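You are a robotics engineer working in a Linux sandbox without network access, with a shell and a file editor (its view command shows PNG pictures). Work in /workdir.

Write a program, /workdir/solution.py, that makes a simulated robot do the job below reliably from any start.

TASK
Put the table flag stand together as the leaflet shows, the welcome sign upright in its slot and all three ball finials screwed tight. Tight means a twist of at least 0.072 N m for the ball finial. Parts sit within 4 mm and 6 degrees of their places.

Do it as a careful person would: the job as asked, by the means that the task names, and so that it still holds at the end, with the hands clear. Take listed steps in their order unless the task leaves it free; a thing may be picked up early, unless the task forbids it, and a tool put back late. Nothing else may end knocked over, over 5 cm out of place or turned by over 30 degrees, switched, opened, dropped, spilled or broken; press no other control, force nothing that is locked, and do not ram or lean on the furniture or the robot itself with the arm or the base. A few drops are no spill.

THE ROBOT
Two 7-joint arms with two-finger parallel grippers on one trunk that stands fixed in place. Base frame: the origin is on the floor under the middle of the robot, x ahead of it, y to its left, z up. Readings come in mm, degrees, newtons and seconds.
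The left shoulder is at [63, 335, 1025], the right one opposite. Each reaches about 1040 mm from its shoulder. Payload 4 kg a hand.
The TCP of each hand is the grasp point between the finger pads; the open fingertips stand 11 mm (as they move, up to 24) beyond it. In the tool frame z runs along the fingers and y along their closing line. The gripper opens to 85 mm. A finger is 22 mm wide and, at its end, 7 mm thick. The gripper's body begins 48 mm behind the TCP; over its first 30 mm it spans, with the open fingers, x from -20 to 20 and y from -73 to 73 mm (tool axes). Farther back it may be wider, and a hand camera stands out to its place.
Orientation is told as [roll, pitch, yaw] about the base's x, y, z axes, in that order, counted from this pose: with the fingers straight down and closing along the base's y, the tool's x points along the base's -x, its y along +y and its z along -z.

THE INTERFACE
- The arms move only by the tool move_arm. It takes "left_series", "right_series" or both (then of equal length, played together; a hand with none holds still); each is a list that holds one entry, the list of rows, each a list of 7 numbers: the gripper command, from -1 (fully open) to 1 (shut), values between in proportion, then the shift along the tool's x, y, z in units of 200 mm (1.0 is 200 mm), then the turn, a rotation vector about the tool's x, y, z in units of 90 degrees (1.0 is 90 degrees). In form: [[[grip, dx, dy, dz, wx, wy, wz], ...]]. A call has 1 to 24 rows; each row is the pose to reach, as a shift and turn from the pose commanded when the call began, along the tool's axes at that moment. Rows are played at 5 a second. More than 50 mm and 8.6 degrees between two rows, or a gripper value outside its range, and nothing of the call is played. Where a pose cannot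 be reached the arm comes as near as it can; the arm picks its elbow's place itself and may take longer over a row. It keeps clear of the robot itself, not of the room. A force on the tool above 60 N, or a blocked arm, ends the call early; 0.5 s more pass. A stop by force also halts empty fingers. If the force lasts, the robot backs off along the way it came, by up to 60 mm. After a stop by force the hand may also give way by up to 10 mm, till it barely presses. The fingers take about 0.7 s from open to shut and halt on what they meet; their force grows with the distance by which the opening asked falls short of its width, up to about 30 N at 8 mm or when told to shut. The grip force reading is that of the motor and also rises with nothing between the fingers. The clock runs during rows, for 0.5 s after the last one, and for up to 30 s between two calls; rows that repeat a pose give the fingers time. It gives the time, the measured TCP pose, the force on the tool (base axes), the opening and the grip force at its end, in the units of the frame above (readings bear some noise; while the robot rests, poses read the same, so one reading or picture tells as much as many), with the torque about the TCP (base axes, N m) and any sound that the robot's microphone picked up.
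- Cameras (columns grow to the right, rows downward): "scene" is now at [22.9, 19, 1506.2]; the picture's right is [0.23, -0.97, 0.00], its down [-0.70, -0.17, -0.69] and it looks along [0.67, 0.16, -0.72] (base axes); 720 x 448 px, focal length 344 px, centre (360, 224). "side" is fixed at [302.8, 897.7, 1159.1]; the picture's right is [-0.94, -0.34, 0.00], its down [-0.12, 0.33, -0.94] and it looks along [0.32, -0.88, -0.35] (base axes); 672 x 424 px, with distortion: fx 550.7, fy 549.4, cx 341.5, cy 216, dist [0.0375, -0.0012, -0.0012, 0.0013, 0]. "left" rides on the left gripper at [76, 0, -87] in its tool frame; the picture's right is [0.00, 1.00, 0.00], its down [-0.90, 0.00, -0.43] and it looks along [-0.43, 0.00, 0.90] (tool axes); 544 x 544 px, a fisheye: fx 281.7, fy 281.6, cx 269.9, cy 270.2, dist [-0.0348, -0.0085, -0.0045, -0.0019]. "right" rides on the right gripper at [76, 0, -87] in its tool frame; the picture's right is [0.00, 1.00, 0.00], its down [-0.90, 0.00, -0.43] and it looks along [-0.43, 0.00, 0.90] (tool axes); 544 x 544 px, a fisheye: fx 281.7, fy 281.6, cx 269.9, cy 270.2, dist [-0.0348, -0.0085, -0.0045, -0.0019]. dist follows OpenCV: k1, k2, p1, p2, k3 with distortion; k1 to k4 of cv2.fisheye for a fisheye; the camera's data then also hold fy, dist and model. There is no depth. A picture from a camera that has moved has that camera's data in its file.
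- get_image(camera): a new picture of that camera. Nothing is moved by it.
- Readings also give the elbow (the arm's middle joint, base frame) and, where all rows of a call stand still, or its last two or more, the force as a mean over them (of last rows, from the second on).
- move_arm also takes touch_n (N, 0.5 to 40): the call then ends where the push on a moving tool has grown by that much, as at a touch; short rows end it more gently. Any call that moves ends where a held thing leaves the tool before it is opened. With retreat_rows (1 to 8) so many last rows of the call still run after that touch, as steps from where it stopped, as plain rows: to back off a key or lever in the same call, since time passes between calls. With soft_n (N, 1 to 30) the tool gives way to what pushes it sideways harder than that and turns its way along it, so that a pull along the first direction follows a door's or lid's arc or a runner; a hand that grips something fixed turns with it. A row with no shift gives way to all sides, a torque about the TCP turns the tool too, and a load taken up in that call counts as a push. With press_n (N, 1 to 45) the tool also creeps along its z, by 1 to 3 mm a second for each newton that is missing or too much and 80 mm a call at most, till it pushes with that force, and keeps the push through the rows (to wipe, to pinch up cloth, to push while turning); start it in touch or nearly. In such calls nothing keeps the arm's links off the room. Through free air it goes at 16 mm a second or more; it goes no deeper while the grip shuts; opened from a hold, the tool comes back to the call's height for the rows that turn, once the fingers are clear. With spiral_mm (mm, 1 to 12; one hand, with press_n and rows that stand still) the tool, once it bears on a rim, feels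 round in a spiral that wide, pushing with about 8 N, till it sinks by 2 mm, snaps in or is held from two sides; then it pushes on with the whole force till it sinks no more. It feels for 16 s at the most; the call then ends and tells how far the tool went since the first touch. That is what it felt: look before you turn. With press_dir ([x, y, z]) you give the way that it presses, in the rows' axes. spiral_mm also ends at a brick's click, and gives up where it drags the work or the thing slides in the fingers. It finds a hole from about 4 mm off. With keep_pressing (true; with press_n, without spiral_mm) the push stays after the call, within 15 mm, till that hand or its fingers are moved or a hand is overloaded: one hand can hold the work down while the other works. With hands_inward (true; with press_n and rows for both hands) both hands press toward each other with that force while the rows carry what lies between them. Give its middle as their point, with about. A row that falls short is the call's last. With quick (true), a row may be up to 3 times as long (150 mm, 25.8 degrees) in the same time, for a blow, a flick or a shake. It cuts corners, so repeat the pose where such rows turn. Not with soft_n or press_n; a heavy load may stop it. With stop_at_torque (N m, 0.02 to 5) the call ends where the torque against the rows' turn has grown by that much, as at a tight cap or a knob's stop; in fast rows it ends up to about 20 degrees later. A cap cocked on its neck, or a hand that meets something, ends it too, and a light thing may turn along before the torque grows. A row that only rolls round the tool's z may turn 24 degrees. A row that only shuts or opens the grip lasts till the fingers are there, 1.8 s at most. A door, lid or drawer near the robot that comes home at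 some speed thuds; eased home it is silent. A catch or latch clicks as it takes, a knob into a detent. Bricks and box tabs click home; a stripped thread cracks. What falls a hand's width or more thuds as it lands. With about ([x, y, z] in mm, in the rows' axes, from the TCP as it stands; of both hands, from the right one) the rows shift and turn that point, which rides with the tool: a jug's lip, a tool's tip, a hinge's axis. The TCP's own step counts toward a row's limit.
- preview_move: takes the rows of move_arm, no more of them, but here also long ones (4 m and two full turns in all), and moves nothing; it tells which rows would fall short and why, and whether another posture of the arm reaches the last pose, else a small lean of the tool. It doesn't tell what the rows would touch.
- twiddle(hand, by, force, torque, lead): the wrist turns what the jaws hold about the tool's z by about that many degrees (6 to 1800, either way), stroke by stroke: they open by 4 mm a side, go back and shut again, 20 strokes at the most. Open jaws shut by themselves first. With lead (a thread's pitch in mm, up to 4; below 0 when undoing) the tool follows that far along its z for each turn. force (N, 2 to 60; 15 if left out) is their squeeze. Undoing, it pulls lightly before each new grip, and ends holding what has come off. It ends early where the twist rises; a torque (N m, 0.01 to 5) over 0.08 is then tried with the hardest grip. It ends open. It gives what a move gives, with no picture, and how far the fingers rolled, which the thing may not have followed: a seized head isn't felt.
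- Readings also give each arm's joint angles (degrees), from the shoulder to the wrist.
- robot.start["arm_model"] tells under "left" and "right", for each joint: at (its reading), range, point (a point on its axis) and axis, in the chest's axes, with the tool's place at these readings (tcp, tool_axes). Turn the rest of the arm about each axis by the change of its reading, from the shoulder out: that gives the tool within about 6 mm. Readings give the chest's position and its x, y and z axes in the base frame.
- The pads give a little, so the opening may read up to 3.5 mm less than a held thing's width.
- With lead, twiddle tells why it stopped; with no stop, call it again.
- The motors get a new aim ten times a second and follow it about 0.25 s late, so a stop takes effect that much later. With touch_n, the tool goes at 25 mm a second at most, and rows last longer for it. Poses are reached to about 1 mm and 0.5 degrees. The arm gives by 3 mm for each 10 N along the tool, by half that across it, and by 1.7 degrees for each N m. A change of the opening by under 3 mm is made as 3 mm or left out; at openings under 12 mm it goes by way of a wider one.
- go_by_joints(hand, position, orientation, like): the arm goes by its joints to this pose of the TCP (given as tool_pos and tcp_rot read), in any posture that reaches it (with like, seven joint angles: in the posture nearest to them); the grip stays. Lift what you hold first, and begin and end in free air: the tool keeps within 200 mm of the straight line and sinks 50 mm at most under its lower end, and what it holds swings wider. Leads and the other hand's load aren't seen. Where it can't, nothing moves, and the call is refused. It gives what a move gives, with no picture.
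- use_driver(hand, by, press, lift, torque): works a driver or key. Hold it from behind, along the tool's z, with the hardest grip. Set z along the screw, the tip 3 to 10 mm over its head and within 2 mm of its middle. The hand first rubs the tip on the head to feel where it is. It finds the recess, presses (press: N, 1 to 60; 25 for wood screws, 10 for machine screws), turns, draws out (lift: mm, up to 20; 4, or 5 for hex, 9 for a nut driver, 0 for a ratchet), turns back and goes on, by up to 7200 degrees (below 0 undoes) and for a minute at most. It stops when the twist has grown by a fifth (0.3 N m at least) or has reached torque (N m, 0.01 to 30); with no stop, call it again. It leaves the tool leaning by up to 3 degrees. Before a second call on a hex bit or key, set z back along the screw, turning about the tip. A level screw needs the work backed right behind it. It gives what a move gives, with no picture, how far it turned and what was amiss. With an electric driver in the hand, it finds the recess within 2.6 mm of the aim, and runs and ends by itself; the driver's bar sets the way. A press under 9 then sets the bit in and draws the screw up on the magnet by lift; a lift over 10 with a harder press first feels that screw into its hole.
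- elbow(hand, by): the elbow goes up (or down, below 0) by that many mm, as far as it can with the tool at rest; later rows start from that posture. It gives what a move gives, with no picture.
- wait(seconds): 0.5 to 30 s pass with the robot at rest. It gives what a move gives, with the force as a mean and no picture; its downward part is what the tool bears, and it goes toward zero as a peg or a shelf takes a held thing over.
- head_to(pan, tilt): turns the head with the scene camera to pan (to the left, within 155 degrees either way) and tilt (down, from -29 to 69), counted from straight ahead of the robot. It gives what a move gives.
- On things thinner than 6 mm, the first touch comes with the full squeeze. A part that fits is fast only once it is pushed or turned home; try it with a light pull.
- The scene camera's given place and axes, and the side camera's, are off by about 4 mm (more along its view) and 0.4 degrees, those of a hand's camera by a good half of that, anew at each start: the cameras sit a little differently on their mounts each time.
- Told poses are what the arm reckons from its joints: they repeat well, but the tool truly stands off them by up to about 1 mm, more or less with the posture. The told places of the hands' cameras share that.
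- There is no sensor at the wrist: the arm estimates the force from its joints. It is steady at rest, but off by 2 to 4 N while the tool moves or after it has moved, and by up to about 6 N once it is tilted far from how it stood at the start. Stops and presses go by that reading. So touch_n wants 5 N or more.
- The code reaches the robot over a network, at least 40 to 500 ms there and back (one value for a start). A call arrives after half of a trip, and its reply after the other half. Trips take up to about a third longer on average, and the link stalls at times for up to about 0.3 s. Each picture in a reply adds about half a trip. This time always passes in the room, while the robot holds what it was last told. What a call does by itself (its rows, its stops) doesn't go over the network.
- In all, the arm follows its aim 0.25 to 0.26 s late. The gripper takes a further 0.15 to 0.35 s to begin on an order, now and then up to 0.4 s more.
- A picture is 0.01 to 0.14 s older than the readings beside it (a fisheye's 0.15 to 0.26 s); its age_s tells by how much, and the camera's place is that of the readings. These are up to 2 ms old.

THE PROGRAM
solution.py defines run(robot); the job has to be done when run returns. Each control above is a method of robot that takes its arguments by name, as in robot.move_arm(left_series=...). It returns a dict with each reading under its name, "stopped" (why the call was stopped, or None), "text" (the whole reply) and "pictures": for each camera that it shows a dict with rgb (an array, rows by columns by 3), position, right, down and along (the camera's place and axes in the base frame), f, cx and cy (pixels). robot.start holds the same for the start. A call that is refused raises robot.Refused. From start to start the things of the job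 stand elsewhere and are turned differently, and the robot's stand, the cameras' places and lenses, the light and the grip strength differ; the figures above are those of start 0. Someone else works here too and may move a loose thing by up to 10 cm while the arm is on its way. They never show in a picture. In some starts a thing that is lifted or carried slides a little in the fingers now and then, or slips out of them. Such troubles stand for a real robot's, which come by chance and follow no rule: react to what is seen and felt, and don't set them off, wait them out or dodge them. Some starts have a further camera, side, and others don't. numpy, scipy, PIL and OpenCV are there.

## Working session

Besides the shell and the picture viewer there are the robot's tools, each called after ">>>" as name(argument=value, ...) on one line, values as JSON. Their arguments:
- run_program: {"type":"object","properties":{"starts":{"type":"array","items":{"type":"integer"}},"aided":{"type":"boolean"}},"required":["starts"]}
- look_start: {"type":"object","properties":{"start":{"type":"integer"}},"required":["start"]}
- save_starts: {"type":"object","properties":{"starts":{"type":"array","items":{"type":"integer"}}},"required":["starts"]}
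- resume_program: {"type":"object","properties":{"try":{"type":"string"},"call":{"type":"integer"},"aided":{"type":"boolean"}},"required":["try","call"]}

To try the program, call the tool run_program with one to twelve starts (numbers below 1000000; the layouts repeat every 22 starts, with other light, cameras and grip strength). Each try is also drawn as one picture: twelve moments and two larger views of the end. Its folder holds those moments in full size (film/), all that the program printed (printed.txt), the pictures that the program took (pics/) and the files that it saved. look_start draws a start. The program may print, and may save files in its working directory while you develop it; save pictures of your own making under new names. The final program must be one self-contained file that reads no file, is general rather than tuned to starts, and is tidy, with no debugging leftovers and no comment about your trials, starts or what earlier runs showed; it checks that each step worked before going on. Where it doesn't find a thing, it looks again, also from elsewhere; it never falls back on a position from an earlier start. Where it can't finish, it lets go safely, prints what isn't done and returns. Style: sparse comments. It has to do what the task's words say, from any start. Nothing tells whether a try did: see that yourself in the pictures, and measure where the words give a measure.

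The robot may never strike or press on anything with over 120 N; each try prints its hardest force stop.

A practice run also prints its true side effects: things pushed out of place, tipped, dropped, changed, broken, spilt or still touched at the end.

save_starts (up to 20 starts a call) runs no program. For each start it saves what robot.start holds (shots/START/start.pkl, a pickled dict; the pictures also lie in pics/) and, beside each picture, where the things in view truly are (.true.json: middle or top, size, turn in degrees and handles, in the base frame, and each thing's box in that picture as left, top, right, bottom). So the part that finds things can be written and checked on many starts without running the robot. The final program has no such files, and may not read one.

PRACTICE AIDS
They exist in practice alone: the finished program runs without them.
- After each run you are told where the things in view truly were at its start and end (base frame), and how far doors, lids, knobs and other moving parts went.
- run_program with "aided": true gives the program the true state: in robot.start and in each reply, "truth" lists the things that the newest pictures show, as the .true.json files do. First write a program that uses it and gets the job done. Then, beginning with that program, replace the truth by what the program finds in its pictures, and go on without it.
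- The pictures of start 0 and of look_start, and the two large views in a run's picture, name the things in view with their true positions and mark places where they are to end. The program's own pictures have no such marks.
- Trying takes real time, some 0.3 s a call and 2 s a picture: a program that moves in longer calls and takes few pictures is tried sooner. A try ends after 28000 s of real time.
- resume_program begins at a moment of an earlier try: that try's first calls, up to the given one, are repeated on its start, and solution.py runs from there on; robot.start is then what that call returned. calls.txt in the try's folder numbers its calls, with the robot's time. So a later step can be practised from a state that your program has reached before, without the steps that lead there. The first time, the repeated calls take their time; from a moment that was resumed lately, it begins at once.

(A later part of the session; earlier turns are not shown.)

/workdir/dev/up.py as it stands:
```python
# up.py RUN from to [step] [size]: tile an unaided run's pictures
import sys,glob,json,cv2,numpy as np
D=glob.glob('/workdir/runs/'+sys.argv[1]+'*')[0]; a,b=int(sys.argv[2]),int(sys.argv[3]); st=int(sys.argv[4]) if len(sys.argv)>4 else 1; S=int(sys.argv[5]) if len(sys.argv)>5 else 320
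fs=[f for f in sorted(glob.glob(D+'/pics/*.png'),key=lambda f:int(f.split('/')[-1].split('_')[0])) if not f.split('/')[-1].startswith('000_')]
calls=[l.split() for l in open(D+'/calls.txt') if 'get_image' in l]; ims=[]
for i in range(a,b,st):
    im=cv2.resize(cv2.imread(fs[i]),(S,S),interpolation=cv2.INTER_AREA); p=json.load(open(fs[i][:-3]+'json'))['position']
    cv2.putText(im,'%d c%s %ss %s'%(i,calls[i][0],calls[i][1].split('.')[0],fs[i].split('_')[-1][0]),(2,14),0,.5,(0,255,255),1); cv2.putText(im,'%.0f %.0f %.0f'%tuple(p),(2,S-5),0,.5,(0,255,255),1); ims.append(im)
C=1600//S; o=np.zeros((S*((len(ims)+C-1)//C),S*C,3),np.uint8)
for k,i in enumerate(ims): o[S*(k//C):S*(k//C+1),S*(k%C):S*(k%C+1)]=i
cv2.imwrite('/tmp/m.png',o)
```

>>> run_program(starts=[212,213,214,215,216,217,218,219,220,221,222,223])

```text
start 212: the program ran to its end; ended at 2035 s after 1053 calls; force stops 0; side effects: none; picture: runs/048_start212/film.png
truly, at the start (base frame, mm): flag stand base middle [708.0, 44.0, 755.0], turned -91.0 degrees; short mast middle [594.0, 278.0, 816.0], turned -6.0 degrees; pink flag middle [570.0, -130.0, 767.0], turned -58.0 degrees; tall mast middle [733.0, 263.0, 833.0], turned -6.0 degrees; red flag middle [604.0, -211.0, 781.0], turned 168.0 degrees; short mast middle [664.0, 270.0, 816.0], turned -6.0 degrees; white flag middle [788.0, -187.0, 781.0], turned -29.0 degrees; welcome sign middle [593.0, 60.0, 766.0], turned -92.0 degrees; ball finial middle [619.0, 158.0, 749.0], turned 127.0 degrees; ball finial middle [782.0, 29.0, 749.0], turned -67.0 degrees; ball finial middle [573.0, 166.0, 749.0], turned 106.0 degrees; flag holder middle [701.0, -176.0, 761.0], turned -89.0 degrees; sign holder middle [593.0, 60.0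, 748.0], turned -92.0 degrees
truly, at the end (base frame, mm): flag stand base middle [708.0, 44.0, 755.0], turned -91.0 degrees; short mast middle [722.0, -45.0, 818.0], turned 15.0 degrees; pink flag middle [723.0, 100.0, 851.0], turned -91.0 degrees; tall mast middle [723.0, 44.0, 835.0], turned -38.0 degrees; red flag middle [723.0, 9.0, 886.0], turned -90.0 degrees; short mast middle [724.0, 134.0, 818.0], turned 26.0 degrees; white flag middle [722.0, -80.0, 851.0], turned -90.0 degrees; welcome sign middle [684.0, 45.0, 766.0], turned -91.0 degrees; ball finial middle [724.0, 134.0, 894.0], turned 105.0 degrees; ball finial middle [722.0, -45.0, 894.0], turned 40.0 degrees; ball finial middle [723.0, 44.0, 929.0], turned 139.0 degrees; mast holder middle [664.0, 270.0, 754.0], turned -96.0 degrees
The flag stand is together.

start 213: the program ran to its end; ended at 2132 s after 1018 calls; force stops 0; side effects: none; picture: runs/048_start213/film.png
truly, at the start (base frame, mm): flag stand base middle [745.0, 138.0, 755.0], turned -84.0 degrees; short mast middle [670.0, 412.0, 816.0], turned 1.0 degrees; pink flag middle [776.0, -30.0, 753.0], turned 140.0 degrees; tall mast middle [810.0, 414.0, 833.0], turned 1.0 degrees; red flag middle [570.0, -20.0, 744.0], turned -148.0 degrees; short mast middle [740.0, 413.0, 816.0], turned 1.0 degrees; white flag middle [748.0, -177.0, 744.0], turned -22.0 degrees; welcome sign middle [605.0, 111.0, 766.0], turned -58.0 degrees; ball finial middle [589.0, 354.0, 749.0], turned 16.0 degrees; ball finial middle [539.0, 291.0, 749.0], turned -123.0 degrees; ball finial middle [508.0, 17.0, 749.0], turned 74.0 degrees; flag holder middle [659.0, -93.0, 761.0], turned -76.0 degrees; sign holder middle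 [605.0, 111.0, 748.0], turned -58.0 degrees
truly, at the end (base frame, mm): flag stand base middle [745.0, 138.0, 755.0], turned -84.0 degrees; short mast middle [751.0, 230.0, 818.0], turned -100.0 degrees; pink flag middle [754.0, 195.0, 851.0], turned -84.0 degrees; tall mast middle [760.0, 140.0, 835.0], turned -103.0 degrees; red flag middle [763.0, 105.0, 886.0], turned -84.0 degrees; short mast middle [768.0, 50.0, 818.0], turned -51.0 degrees; white flag middle [771.0, 16.0, 851.0], turned -85.0 degrees; welcome sign middle [720.0, 136.0, 766.0], turned -84.0 degrees; ball finial middle [751.0, 229.0, 894.0], turned 91.0 degrees; ball finial middle [768.0, 50.0, 894.0], turned 90.0 degrees; ball finial middle [760.0, 140.0, 929.0], turned 156.0 degrees; mast holder middle [740.0, 413.0, 754.0], turned -89.0 degrees
The flag stand is together.

start 214: the program ran to its end; ended at 2809 s after 1207 calls; force stops 0; side effects: none; picture: runs/048_start214/film.png
truly, at the start (base frame, mm): flag stand base middle [707.0, 31.0, 755.0], turned -89.0 degrees; short mast middle [564.0, 261.0, 816.0], turned -14.0 degrees; pink flag middle [799.0, -126.0, 767.0], turned 98.0 degrees; tall mast middle [700.0, 227.0, 833.0], turned -14.0 degrees; red flag middle [513.0, 64.0, 767.0], turned 100.0 degrees; short mast middle [632.0, 244.0, 816.0], turned -14.0 degrees; white flag middle [578.0, -119.0, 751.0], turned -134.0 degrees; welcome sign middle [615.0, 4.0, 766.0], turned -91.0 degrees; ball finial middle [620.0, 137.0, 749.0], turned -68.0 degrees; ball finial middle [786.0, -11.0, 749.0], turned 165.0 degrees; ball finial middle [539.0, -48.0, 749.0], turned -161.0 degrees; flag holder middle [630.0, -235.0, 761.0], turned -112.0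 degrees; mast holder middle [632.0, 244.0, 754.0], turned -104.0 degrees; sign holder middle [615.0, 4.0, 748.0], turned -91.0 degrees
truly, at the end (base frame, mm): flag stand base middle [707.0, 31.0, 755.0], turned -89.0 degrees; short mast middle [720.0, 121.0, 818.0], turned 68.0 degrees; pink flag middle [721.0, 86.0, 851.0], turned -89.0 degrees; tall mast middle [722.0, 31.0, 835.0], turned -67.0 degrees; red flag middle [723.0, -3.0, 886.0], turned -90.0 degrees; short mast middle [723.0, -59.0, 818.0], turned -118.0 degrees; white flag middle [723.0, -94.0, 851.0], turned -90.0 degrees; welcome sign middle [683.0, 31.0, 766.0], turned -90.0 degrees; ball finial middle [720.0, 121.0, 894.0], turned -35.0 degrees; ball finial middle [723.0, -59.0, 894.0], turned 94.0 degrees; ball finial middle [722.0, 31.0, 929.0], turned 147.0 degrees; mast holder middle [632.0, 244.0, 754.0], turned -104.0 degrees; flag holder middle [630.0, -235.0, 761.0], turned -112.0 degrees
Could not put a finial on: stopped (left hand): the held thing left the tool; the commanded pose is now the measured one
Could not put a finial on: stopped (right hand): the held thing left the tool; the commanded pose is now the measured one
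The flag stand is together.

start 215: the program ran to its end; ended at 2240 s after 1133 calls; force stops 0; side effects: none; picture: runs/048_start215/film.png
truly, at the start (base frame, mm): flag stand base middle [720.0, 113.0, 755.0], turned -85.0 degrees; short mast middle [605.0, 308.0, 816.0], turned 32.0 degrees; pink flag middle [559.0, 111.0, 767.0], turned 34.0 degrees; tall mast middle [724.0, 383.0, 833.0], turned 32.0 degrees; red flag middle [695.0, -224.0, 744.0], turned -118.0 degrees; short mast middle [665.0, 345.0, 816.0], turned 32.0 degrees; white flag middle [754.0, -145.0, 781.0], turned 31.0 degrees; welcome sign middle [635.0, 92.0, 766.0], turned -92.0 degrees; ball finial middle [523.0, 221.0, 749.0], turned 88.0 degrees; ball finial middle [804.0, 136.0, 749.0], turned 15.0 degrees; ball finial middle [810.0, 30.0, 749.0], turned -153.0 degrees; mast holder middle [665.0, 345.0, 754.0], turned -58.0 degrees; sign holder middle [635.0, 92.0, 748.0], turned -92.0 degrees; flag holder middle [675.0, -119.0, 761.0], turned -96.0 degrees
truly, at the end (base frame, mm): flag stand base middle [720.0, 113.0, 755.0], turned -85.0 degrees; short mast middle [743.0, 24.0, 818.0], turned -99.0 degrees; pink flag middle [730.0, 169.0, 851.0], turned -85.0 degrees; tall mast middle [735.0, 114.0, 835.0], turned -28.0 degrees; red flag middle [738.0, 80.0, 886.0], turned -85.0 degrees; short mast middle [727.0, 204.0, 818.0], turned 43.0 degrees; white flag middle [747.0, -10.0, 851.0], turned -84.0 degrees; welcome sign middle [696.0, 111.0, 766.0], turned -85.0 degrees; ball finial middle [743.0, 24.0, 894.0], turned 27.0 degrees; ball finial middle [727.0, 204.0, 894.0], turned 73.0 degrees; ball finial middle [735.0, 114.0, 929.0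], turned 122.0 degrees; mast holder middle [664.0, 346.0, 754.0], turned -58.0 degrees
The flag stand is together.

start 216: the program ran to its end; ended at 2139 s after 1014 calls; force stops 0; side effects: none; picture: runs/048_start216/film.png
truly, at the start (base frame, mm): flag stand base middle [747.0, 163.0, 755.0], turned -91.0 degrees; short mast middle [563.0, 365.0, 816.0], turned 1.0 degrees; pink flag middle [660.0, -94.0, 781.0], turned 54.0 degrees; tall mast middle [703.0, 367.0, 833.0], turned 1.0 degrees; red flag middle [526.0, -1.0, 767.0], turned 66.0 degrees; short mast middle [633.0, 366.0, 816.0], turned 1.0 degrees; white flag middle [815.0, -56.0, 744.0], turned -80.0 degrees; welcome sign middle [649.0, 242.0, 766.0], turned -70.0 degrees; ball finial middle [651.0, 103.0, 749.0], turned -156.0 degrees; ball finial middle [635.0, 454.0, 749.0], turned -124.0 degrees; ball finial middle [578.0, 131.0, 749.0], turned 86.0 degrees; flag holder middle [684.0, -94.0, 761.0], turned -72.0 degrees
truly, at the end (base frame, mm): flag stand base middle [747.0, 163.0, 755.0], turned -91.0 degrees; short mast middle [763.0, 252.0, 818.0], turned -39.0 degrees; pink flag middle [763.0, 217.0, 851.0], turned -91.0 degrees; tall mast middle [761.0, 162.0, 835.0], turned 4.0 degrees; red flag middle [760.0, 127.0, 886.0], turned -91.0 degrees; short mast middle [759.0, 72.0, 818.0], turned -61.0 degrees; white flag middle [758.0, 37.0, 851.0], turned -91.0 degrees; welcome sign middle [722.0, 163.0, 766.0], turned 89.0 degrees; ball finial middle [761.0, 162.0, 929.0], turned 93.0 degrees; ball finial middle [759.0, 72.0, 894.0], turned 97.0 degrees; ball finial middle [763.0, 252.0, 894.0], turned 72.0 degrees; mast holder middle [633.0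, 366.0, 754.0], turned -89.0 degrees; sign holder middle [649.0, 242.0, 748.0], turned -70.0 degrees
The flag stand is together.

start 217: the program ran to its end; ended at 2696 s after 1218 calls; force stops 0; side effects: none; picture: runs/048_start217/film.png
truly, at the start (base frame, mm): flag stand base middle [728.0, 206.0, 755.0], turned 99.0 degrees; short mast middle [649.0, 484.0, 816.0], turned -14.0 degrees; pink flag middle [524.0, 86.0, 767.0], turned -81.0 degrees; tall mast middle [785.0, 451.0, 833.0], turned -14.0 degrees; red flag middle [789.0, -4.0, 751.0], turned -168.0 degrees; short mast middle [717.0, 468.0, 816.0], turned -14.0 degrees; white flag middle [692.0, -94.0, 767.0], turned 12.0 degrees; welcome sign middle [604.0, 218.0, 766.0], turned -64.0 degrees; ball finial middle [623.0, 378.0, 749.0], turned 146.0 degrees; ball finial middle [677.0, 375.0, 749.0], turned -152.0 degrees; ball finial middle [553.0, 327.0, 749.0], turned -130.0 degrees; flag holder middle [656.0, -8.0, 761.0], turned -90.0 degrees; sign holder middle [604.0, 218.0, 748.0], turned -64.0 degrees
truly, at the end (base frame, mm): flag stand base middle [728.0, 207.0, 755.0], turned 99.0 degrees; short mast middle [727.0, 115.0, 818.0], turned 35.0 degrees; pink flag middle [722.0, 150.0, 851.0], turned 98.0 degrees; tall mast middle [713.0, 205.0, 835.0], turned 15.0 degrees; red flag middle [708.0, 239.0, 886.0], turned 98.0 degrees; short mast middle [700.0, 293.0, 818.0], turned -43.0 degrees; white flag middle [695.0, 328.0, 851.0], turned 99.0 degrees; welcome sign middle [752.0, 210.0, 766.0], turned 99.0 degrees; ball finial middle [713.0, 205.0, 929.0], turned -161.0 degrees; ball finial middle [727.0, 115.0, 894.0], turned -135.0 degrees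; ball finial middle [700.0, 293.0, 894.0], turned 37.0 degrees; mast holder middle [717.0, 468.0, 754.0], turned -104.0 degrees; sign holder middle [604.0, 218.0, 748.0], turned -64.0 degrees
Could not put a finial on: the fingers closed to 0 mm
The flag stand is together.

start 218: the program ran to its end; ended at 2111 s after 1107 calls; force stops 0; side effects: none; picture: runs/048_start218/film.png
truly, at the start (base frame, mm): flag stand base middle [719.0, 47.0, 755.0], turned -96.0 degrees; short mast middle [583.0, 290.0, 816.0], turned 6.0 degrees; pink flag middle [508.0, 114.0, 767.0], turned 81.0 degrees; tall mast middle [722.0, 304.0, 833.0], turned 6.0 degrees; red flag middle [684.0, -242.0, 767.0], turned -17.0 degrees; short mast middle [652.0, 297.0, 816.0], turned 6.0 degrees; white flag middle [628.0, 170.0, 767.0], turned 71.0 degrees; welcome sign middle [602.0, 19.0, 766.0], turned -98.0 degrees; ball finial middle [582.0, -81.0, 749.0], turned -30.0 degrees; ball finial middle [743.0, 215.0, 749.0], turned -178.0 degrees; ball finial middle [564.0, 218.0, 749.0], turned -93.0 degrees; flag holder middle [655.0, -162.0, 761.0], turned -90.0 degrees; sign holder middle [602.0, 19.0, 748.0], turned -98.0 degrees
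truly, at the end (base frame, mm): flag stand base middle [719.0, 47.0, 755.0], turned -96.0 degrees; short mast middle [724.0, -44.0, 818.0], turned -100.0 degrees; pink flag middle [739.0, 100.0, 851.0], turned -96.0 degrees; tall mast middle [734.0, 45.0, 835.0], turned -135.0 degrees; red flag middle [729.0, 10.0, 886.0], turned -97.0 degrees; short mast middle [743.0, 135.0, 818.0], turned 30.0 degrees; white flag middle [720.0, -79.0, 851.0], turned -96.0 degrees; welcome sign middle [694.0, 49.0, 766.0], turned -96.0 degrees; ball finial middle [724.0, -44.0, 894.0], turned 120.0 degrees; ball finial middle [743.0, 135.0, 894.0], turned 87.0 degrees; ball finial middle [734.0, 45.0, 929.0], turned 82.0 degrees; mast holder middle [652.0, 297.0, 754.0], turned -84.0 degrees
The flag stand is together.

start 219: the program ran to its end; ended at 2562 s after 1140 calls; force stops 0; side effects: none; picture: runs/048_start219/film.png
truly, at the start (base frame, mm): flag stand base middle [733.0, 84.0, 755.0], turned 86.0 degrees; short mast middle [571.0, 294.0, 816.0], turned -1.0 degrees; pink flag middle [745.0, -206.0, 767.0], turned -36.0 degrees; tall mast middle [711.0, 290.0, 833.0], turned -1.0 degrees; red flag middle [602.0, -172.0, 754.0], turned 82.0 degrees; short mast middle [641.0, 292.0, 816.0], turned -1.0 degrees; white flag middle [630.0, -155.0, 760.0], turned 108.0 degrees; welcome sign middle [623.0, 169.0, 766.0], turned -87.0 degrees; ball finial middle [793.0, 257.0, 749.0], turned 148.0 degrees; ball finial middle [681.0, 372.0, 749.0], turned -142.0 degrees; ball finial middle [531.0, 46.0, 749.0], turned -132.0 degrees; sign holder middle [623.0, 169.0, 748.0], turned -87.0 degrees; mast holder middle [641.0, 292.0, 754.0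], turned -91.0 degrees; flag holder middle [655.0, -112.0, 761.0], turned -90.0 degrees
truly, at the end (base frame, mm): flag stand base middle [733.0, 84.0, 755.0], turned 86.0 degrees; short mast middle [713.0, -5.0, 818.0], turned 35.0 degrees; pink flag middle [715.0, 30.0, 851.0], turned 86.0 degrees; tall mast middle [719.0, 85.0, 835.0], turned 24.0 degrees; red flag middle [721.0, 119.0, 886.0], turned 86.0 degrees; short mast middle [724.0, 174.0, 818.0], turned 60.0 degrees; white flag middle [727.0, 209.0, 851.0], turned 86.0 degrees; welcome sign middle [757.0, 82.0, 766.0], turned -94.0 degrees; ball finial middle [724.0, 175.0, 894.0], turned 165.0 degrees; ball finial middle [713.0, -5.0, 894.0], turned -179.0 degrees; ball finial middle [719.0, 85.0, 929.0], turned 171.0 degrees; mast holder middle [641.0, 292.0, 754.0], turned -91.0 degrees
The flag stand is together.

start 220: the program ran to its end; ended at 1969 s after 1030 calls; force stops 0; side effects: none; picture: runs/048_start220/film.png
truly, at the start (base frame, mm): flag stand base middle [752.0, 181.0, 755.0], turned -94.0 degrees; short mast middle [585.0, 360.0, 816.0], turned 0.0 degrees; pink flag middle [557.0, 260.0, 767.0], turned 175.0 degrees; tall mast middle [725.0, 360.0, 833.0], turned 0.0 degrees; red flag middle [637.0, -78.0, 755.0], turned 66.0 degrees; short mast middle [655.0, 360.0, 816.0], turned 0.0 degrees; white flag middle [782.0, 5.0, 767.0], turned -96.0 degrees; welcome sign middle [628.0, 130.0, 766.0], turned -122.0 degrees; ball finial middle [532.0, 214.0, 749.0], turned -94.0 degrees; ball finial middle [636.0, 435.0, 749.0], turned -5.0 degrees; ball finial middle [544.0, 155.0, 749.0], turned -127.0 degrees; flag holder middle [694.0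, -45.0, 761.0], turned -96.0 degrees; sign holder middle [628.0, 130.0, 748.0], turned -122.0 degrees; mast holder middle [655.0, 360.0, 754.0], turned -90.0 degrees
truly, at the end (base frame, mm): flag stand base middle [752.0, 182.0, 755.0], turned -94.0 degrees; short mast middle [773.0, 271.0, 818.0], turned -85.0 degrees; pink flag middle [771.0, 236.0, 851.0], turned -94.0 degrees; tall mast middle [767.0, 181.0, 835.0], turned -88.0 degrees; red flag middle [764.0, 146.0, 886.0], turned -95.0 degrees; short mast middle [760.0, 91.0, 818.0], turned 31.0 degrees; white flag middle [758.0, 56.0, 851.0], turned -94.0 degrees; welcome sign middle [727.0, 183.0, 766.0], turned -94.0 degrees; ball finial middle [773.0, 271.0, 894.0], turned 104.0 degrees; ball finial middle [760.0, 91.0, 894.0], turned 133.0 degrees; ball finial middle [767.0, 181.0, 929.0], turned 93.0 degrees; mast holder middle [655.0, 360.0, 754.0], turned -90.0 degrees
The flag stand is together.

start 221: the program ran to its end; ended at 2030 s after 1045 calls; force stops 0; side effects: none; picture: runs/048_start221/film.png
truly, at the start (base frame, mm): flag stand base middle [738.0, 81.0, 755.0], turned -94.0 degrees; short mast middle [641.0, 335.0, 816.0], turned -23.0 degrees; pink flag middle [713.0, -205.0, 781.0], turned 168.0 degrees; tall mast middle [770.0, 281.0, 833.0], turned -23.0 degrees; red flag middle [635.0, -247.0, 767.0], turned -160.0 degrees; short mast middle [705.0, 308.0, 816.0], turned -23.0 degrees; white flag middle [584.0, -15.0, 767.0], turned 155.0 degrees; welcome sign middle [630.0, 100.0, 766.0], turned -90.0 degrees; ball finial middle [576.0, 132.0, 749.0], turned -37.0 degrees; ball finial middle [654.0, -40.0, 749.0], turned 133.0 degrees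; ball finial middle [641.0, 203.0, 749.0], turned 46.0 degrees; flag holder middle [754.0, -187.0, 761.0], turned -99.0 degrees; sign holder middle [630.0, 100.0, 748.0], turned -90.0 degrees
truly, at the end (base frame, mm): flag stand base middle [739.0, 82.0, 755.0], turned -94.0 degrees; short mast middle [748.0, -9.0, 818.0], turned -48.0 degrees; pink flag middle [757.0, 136.0, 851.0], turned -94.0 degrees; tall mast middle [753.0, 81.0, 835.0], turned 34.0 degrees; red flag middle [751.0, 47.0, 886.0], turned -93.0 degrees; short mast middle [759.0, 171.0, 818.0], turned -41.0 degrees; white flag middle [746.0, -44.0, 851.0], turned -93.0 degrees; welcome sign middle [714.0, 84.0, 766.0], turned 86.0 degrees; ball finial middle [759.0, 171.0, 894.0], turned 97.0 degrees; ball finial middle [753.0, 81.0, 929.0], turned 138.0 degrees; ball finial middle [748.0, -9.0, 894.0], turned 165.0 degrees; mast holder middle [705.0, 308.0, 754.0], turned -113.0 degrees
The flag stand is together.

start 222: the program ran to its end; ended at 2487 s after 1068 calls; force stops 0; side effects: none; picture: runs/048_start222/film.png
truly, at the start (base frame, mm): flag stand base middle [742.0, 93.0, 755.0], turned -82.0 degrees; short mast middle [551.0, 339.0, 816.0], turned 0.0 degrees; pink flag middle [734.0, -124.0, 781.0], turned -19.0 degrees; tall mast middle [691.0, 338.0, 833.0], turned 0.0 degrees; red flag middle [659.0, 25.0, 767.0], turned 94.0 degrees; short mast middle [621.0, 339.0, 816.0], turned 0.0 degrees; white flag middle [606.0, -198.0, 767.0], turned 4.0 degrees; welcome sign middle [617.0, 114.0, 766.0], turned -83.0 degrees; ball finial middle [533.0, 108.0, 749.0], turned 148.0 degrees; ball finial middle [810.0, -78.0, 749.0], turned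 57.0 degrees; ball finial middle [674.0, 249.0, 749.0], turned 93.0 degrees; sign holder middle [617.0, 114.0, 748.0], turned -83.0 degrees; flag holder middle [655.0, -113.0, 761.0], turned -90.0 degrees; mast holder middle [621.0, 339.0, 754.0], turned -90.0 degrees
truly, at the end (base frame, mm): flag stand base middle [742.0, 93.0, 755.0], turned -82.0 degrees; short mast middle [768.0, 6.0, 818.0], turned -146.0 degrees; pink flag middle [749.0, 150.0, 851.0], turned -82.0 degrees; tall mast middle [757.0, 95.0, 835.0], turned -104.0 degrees; red flag middle [761.0, 60.0, 886.0], turned -82.0 degrees; short mast middle [744.0, 184.0, 818.0], turned 45.0 degrees; white flag middle [772.0, -29.0, 851.0], turned -84.0 degrees; welcome sign middle [718.0, 90.0, 766.0], turned 98.0 degrees; ball finial middle [757.0, 95.0, 929.0], turned 50.0 degrees; ball finial middle [744.0, 184.0, 894.0], turned 125.0 degrees; ball finial middle [768.0, 6.0, 894.0], turned 73.0 degrees; mast holder middle [621.0, 339.0, 754.0], turned -90.0 degrees
The flag stand is together.

start 223: the program ran to its end; ended at 2658 s after 1249 calls; force stops 0; side effects: none; picture: runs/048_start223/film.png
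truly, at the start (base frame, mm): flag stand base middle [737.0, 83.0, 755.0], turned -96.0 degrees; short mast middle [620.0, 363.0, 816.0], turned -10.0 degrees; pink flag middle [530.0, 190.0, 767.0], turned 142.0 degrees; tall mast middle [758.0, 338.0, 833.0], turned -10.0 degrees; red flag middle [638.0, -129.0, 781.0], turned -95.0 degrees; short mast middle [689.0, 350.0, 816.0], turned -10.0 degrees; white flag middle [595.0, -35.0, 767.0], turned -20.0 degrees; welcome sign middle [612.0, 131.0, 766.0], turned -98.0 degrees; ball finial middle [627.0, 251.0, 749.0], turned 50.0 degrees; ball finial middle [723.0, 241.0, 749.0], turned -98.0 degrees; ball finial middle [553.0, 47.0, 749.0], turned -53.0 degrees; flag holder middle [641.0, -127.0, 761.0], turned -90.0 degrees; mast holder middle [689.0, 350.0, 754.0], turned -100.0 degrees; sign holder middle [612.0, 131.0, 748.0], turned -98.0 degrees
truly, at the end (base frame, mm): flag stand base middle [737.0, 83.0, 755.0], turned -96.0 degrees; short mast middle [742.0, -8.0, 818.0], turned -66.0 degrees; pink flag middle [782.0, 143.0, 851.0], turned -53.0 degrees; tall mast middle [752.0, 82.0, 835.0], turned -40.0 degrees; red flag middle [748.0, 47.0, 886.0], turned -96.0 degrees; short mast middle [760.0, 171.0, 818.0], turned -91.0 degrees; white flag middle [739.0, -42.0, 851.0], turned -96.0 degrees; welcome sign middle [713.0, 85.0, 766.0], turned 84.0 degrees; ball finial middle [742.0, -8.0, 894.0], turned 116.0 degrees; ball finial middle [752.0, 82.0, 929.0], turned 28.0 degrees; ball finial middle [575.0, -110.0, 763.0], turned 105.0 degrees; mast holder middle [689.0, 350.0, 754.0], turned -100.0 degrees
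Could not put a finial on: stopped (left hand): the held thing left the tool; the commanded pose is now the measured one
Could not put a finial on: stopped (left hand): the held thing left the tool; the commanded pose is now the measured one
Could not put a finial on: the fingers closed to 23 mm
Could not put a finial on: the fingers closed to 22 mm
Could not put a finial on: the fingers closed to 23 mm
Could not put a finial on: the fingers closed to 23 mm
Could not put a finial on: the fingers closed to 22 mm
Could not put a finial on: the fingers closed to 22 mm
Not done: the ball finial isn't mounted; a finial isn't tight
```

```bash
cd /workdir/dev; ls ../runs/048_start223/pics | wc -l; python up.py 048_start223 216 264 2 266
```

```text
554
```

View /tmp/m.png

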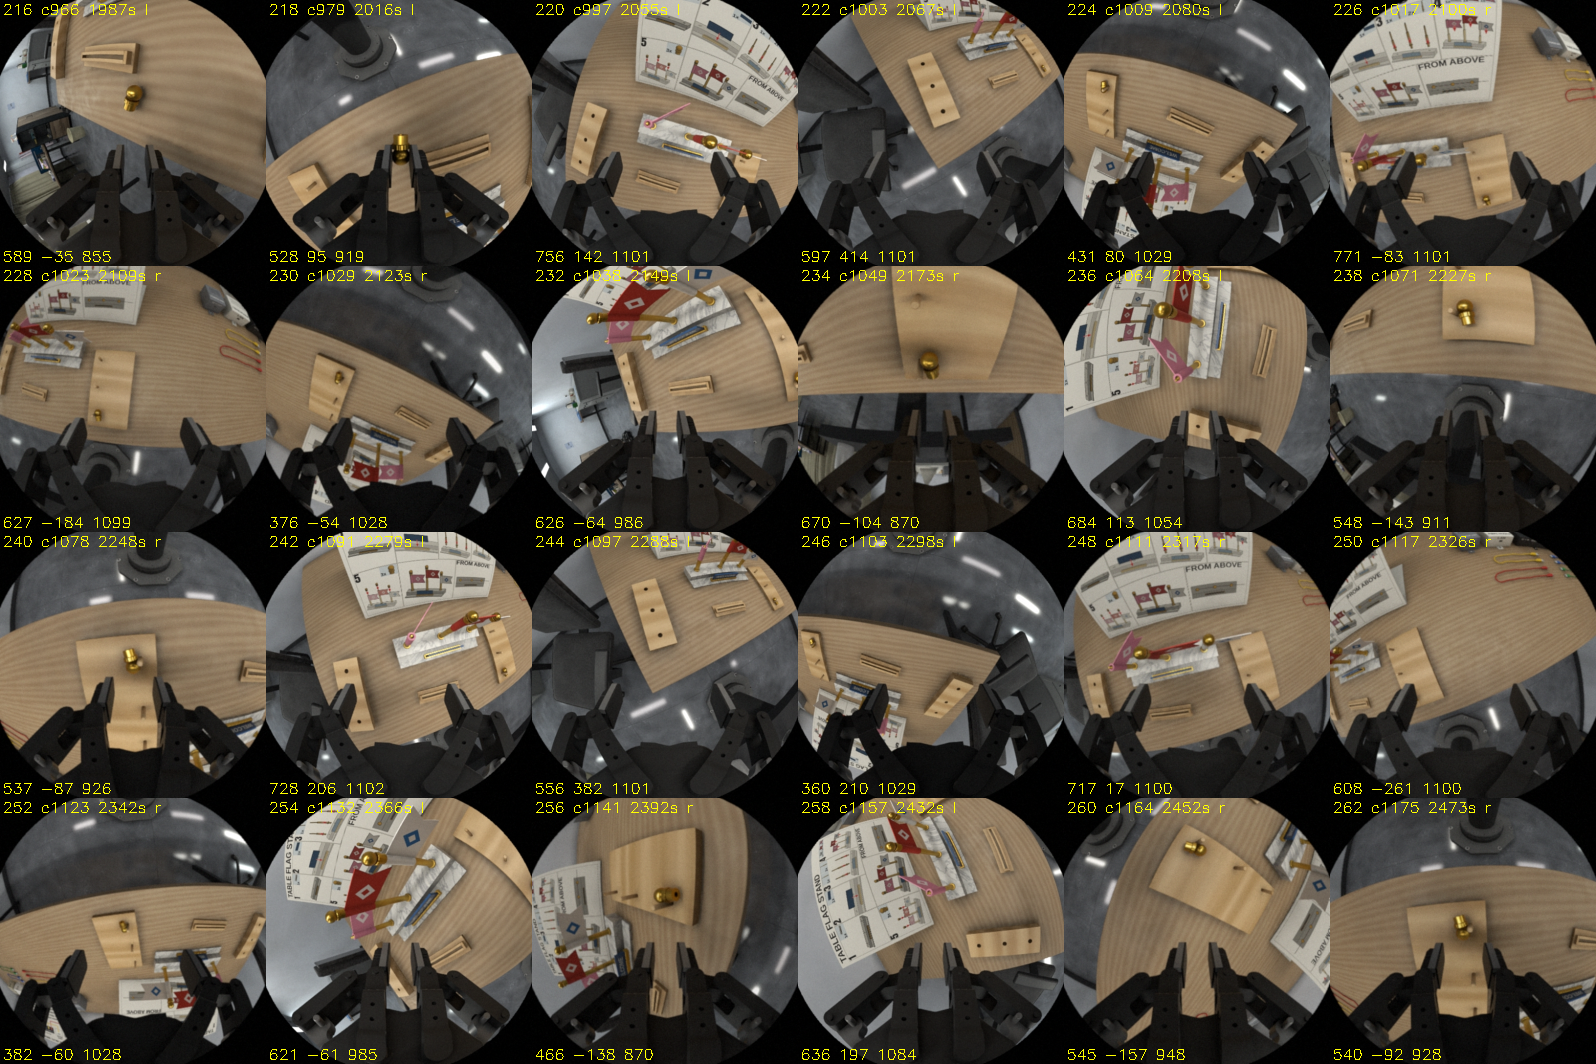

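View /workdir/runs/048_start221/film.png

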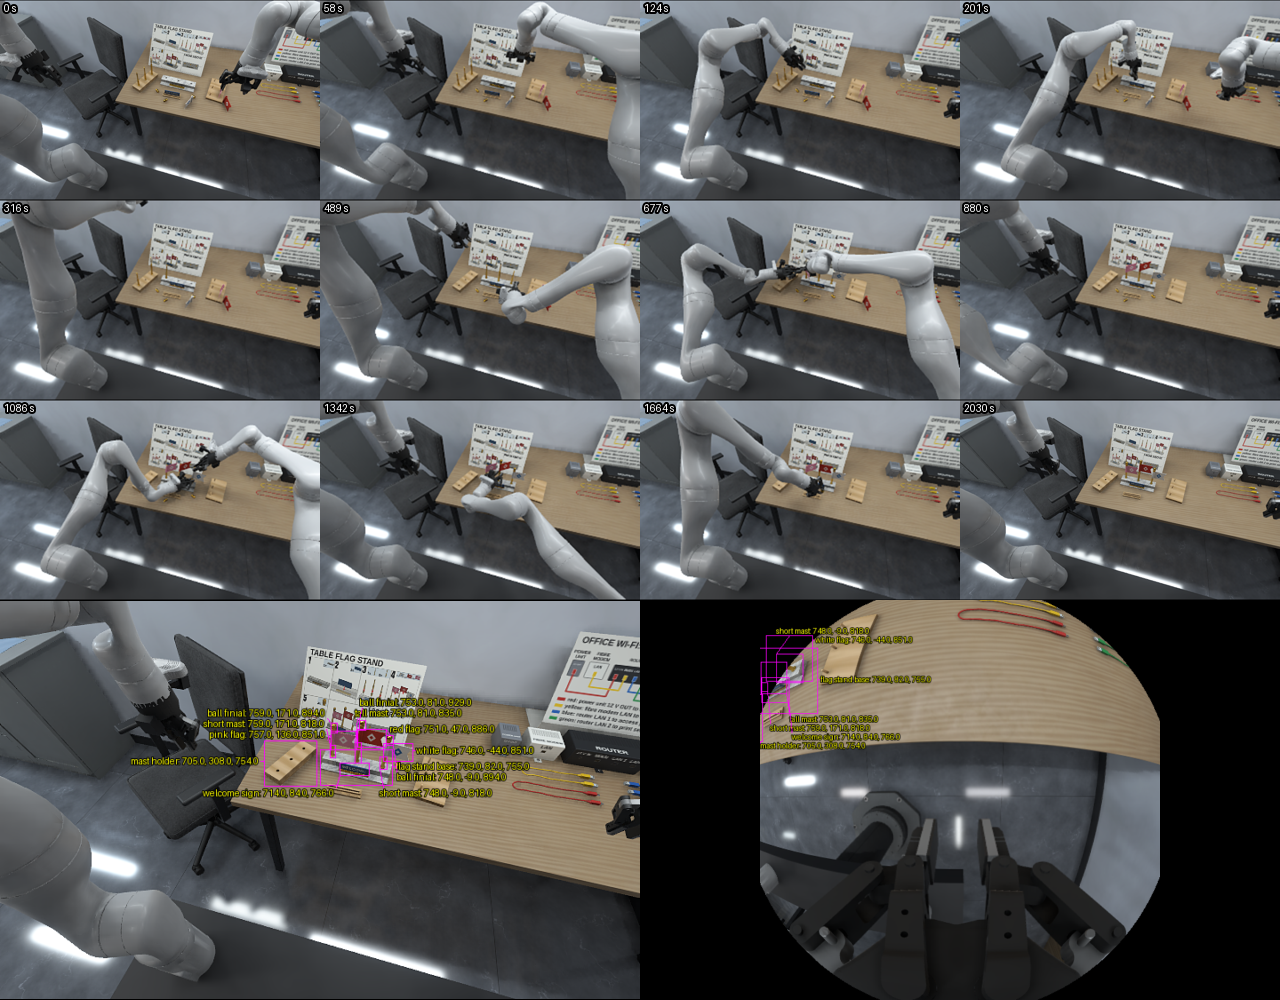

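```bash
cd /workdir; cmp solution.py dev/final_v2.py && echo same; wc -l solution.py; ls; ls dev | head -80; grep -n "#" solution.py | head -60
```

```text
same
2112 solution.py
dev
pics
runs
shots
solution.py
start0
summ.py
a_core.py
b_boxes.py
b_shapes.py
base0.py
build.sh
c_vision.py
collect.py
core.py
d_motion.py
e.py
e1.py
e_scene.py
exp.py
f_handling.py
final_v1.py
final_v2.py
g_job.py
lay.py
lg.sh
lib.py
mkexp.py
mkres.py
mont.py
moved.py
old27
old28
old31
old35
old38
old42
old45
replay.py
restore.py
show.py
sim.py
stats.py
sub.py
t1.py
t203.py
t203b.py
t211.py
t_tmp.py
t_tmp2.py
tcal.py
tchk.py
tdims.py
tdraw.py
tex.py
tex2.py
tfin.py
tflag.py
tmove.py
tover.py
tpart.py
tplan.py
tq.py
tq2.py
trect.py
tsearch.py
tslip.py
tstuck.py
tsurvey.py
tsv2.py
tsw.py
tsw2.py
ttone.py
ttw.py
ttw2.py
ttw3.py
ttw4.py
up.py
util.py
vmaps.py
x_drop.py
x_hooks.py
x_job.py
x_part.py
x_slip.py
x_survey.py
z.py
18:# ---------------------------------------------------------------- geometry
111:# -------------------------------------------------------------- kinematics
185:# ------------------------------------------------------------------- boxes
290:# ------------------------------------------------------------------ shapes
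463:# Under the mast's top: the middle of the flag's sleeve, and the foot of a finial that is set on
508:# ------------------------------------------------------------------ vision
511:FALLEN = vec(40, 40)  # the play of a part that has fallen onto other things
512:# log(red / green) and log(green / blue), counted from those of the table's wood
883:# ------------------------------------------------------------------ motion
1070:        self.span = vec(0, 0)  # the stretch of y where things have been seen, so that there is table
1082:# ----------------------------------------------------------------- looking
1092:CHAIR_BACK = box((765, 1500), (55, 800), (TABLE - 200, 990))  # past the table's left end, counted from the last thing
1094:UNSURE = np.array([box(*AREA.T, (TABLE, TABLE + 70))])  # where a small part may stand until it is found
1367:# ------------------------------------------------------ picking and placing
1544:        if part not in self.flags:  # for the slim parts, one view tells less than the grasp itself
1633:            # A finial that has caught the stud takes the mast along in a light pull, once the arm's give is undone.
1640:        entered = goal.depth - above > min(12, goal.depth / 2)  # from there it slides home when let go
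1772:# ----------------------------------------------------------------- the job
1776:SLACK = 16.0  # how far a hooked finger goes before the base follows
1778:# What the masts and flags will take up, counted from under the middle hole with y away from the robot
```

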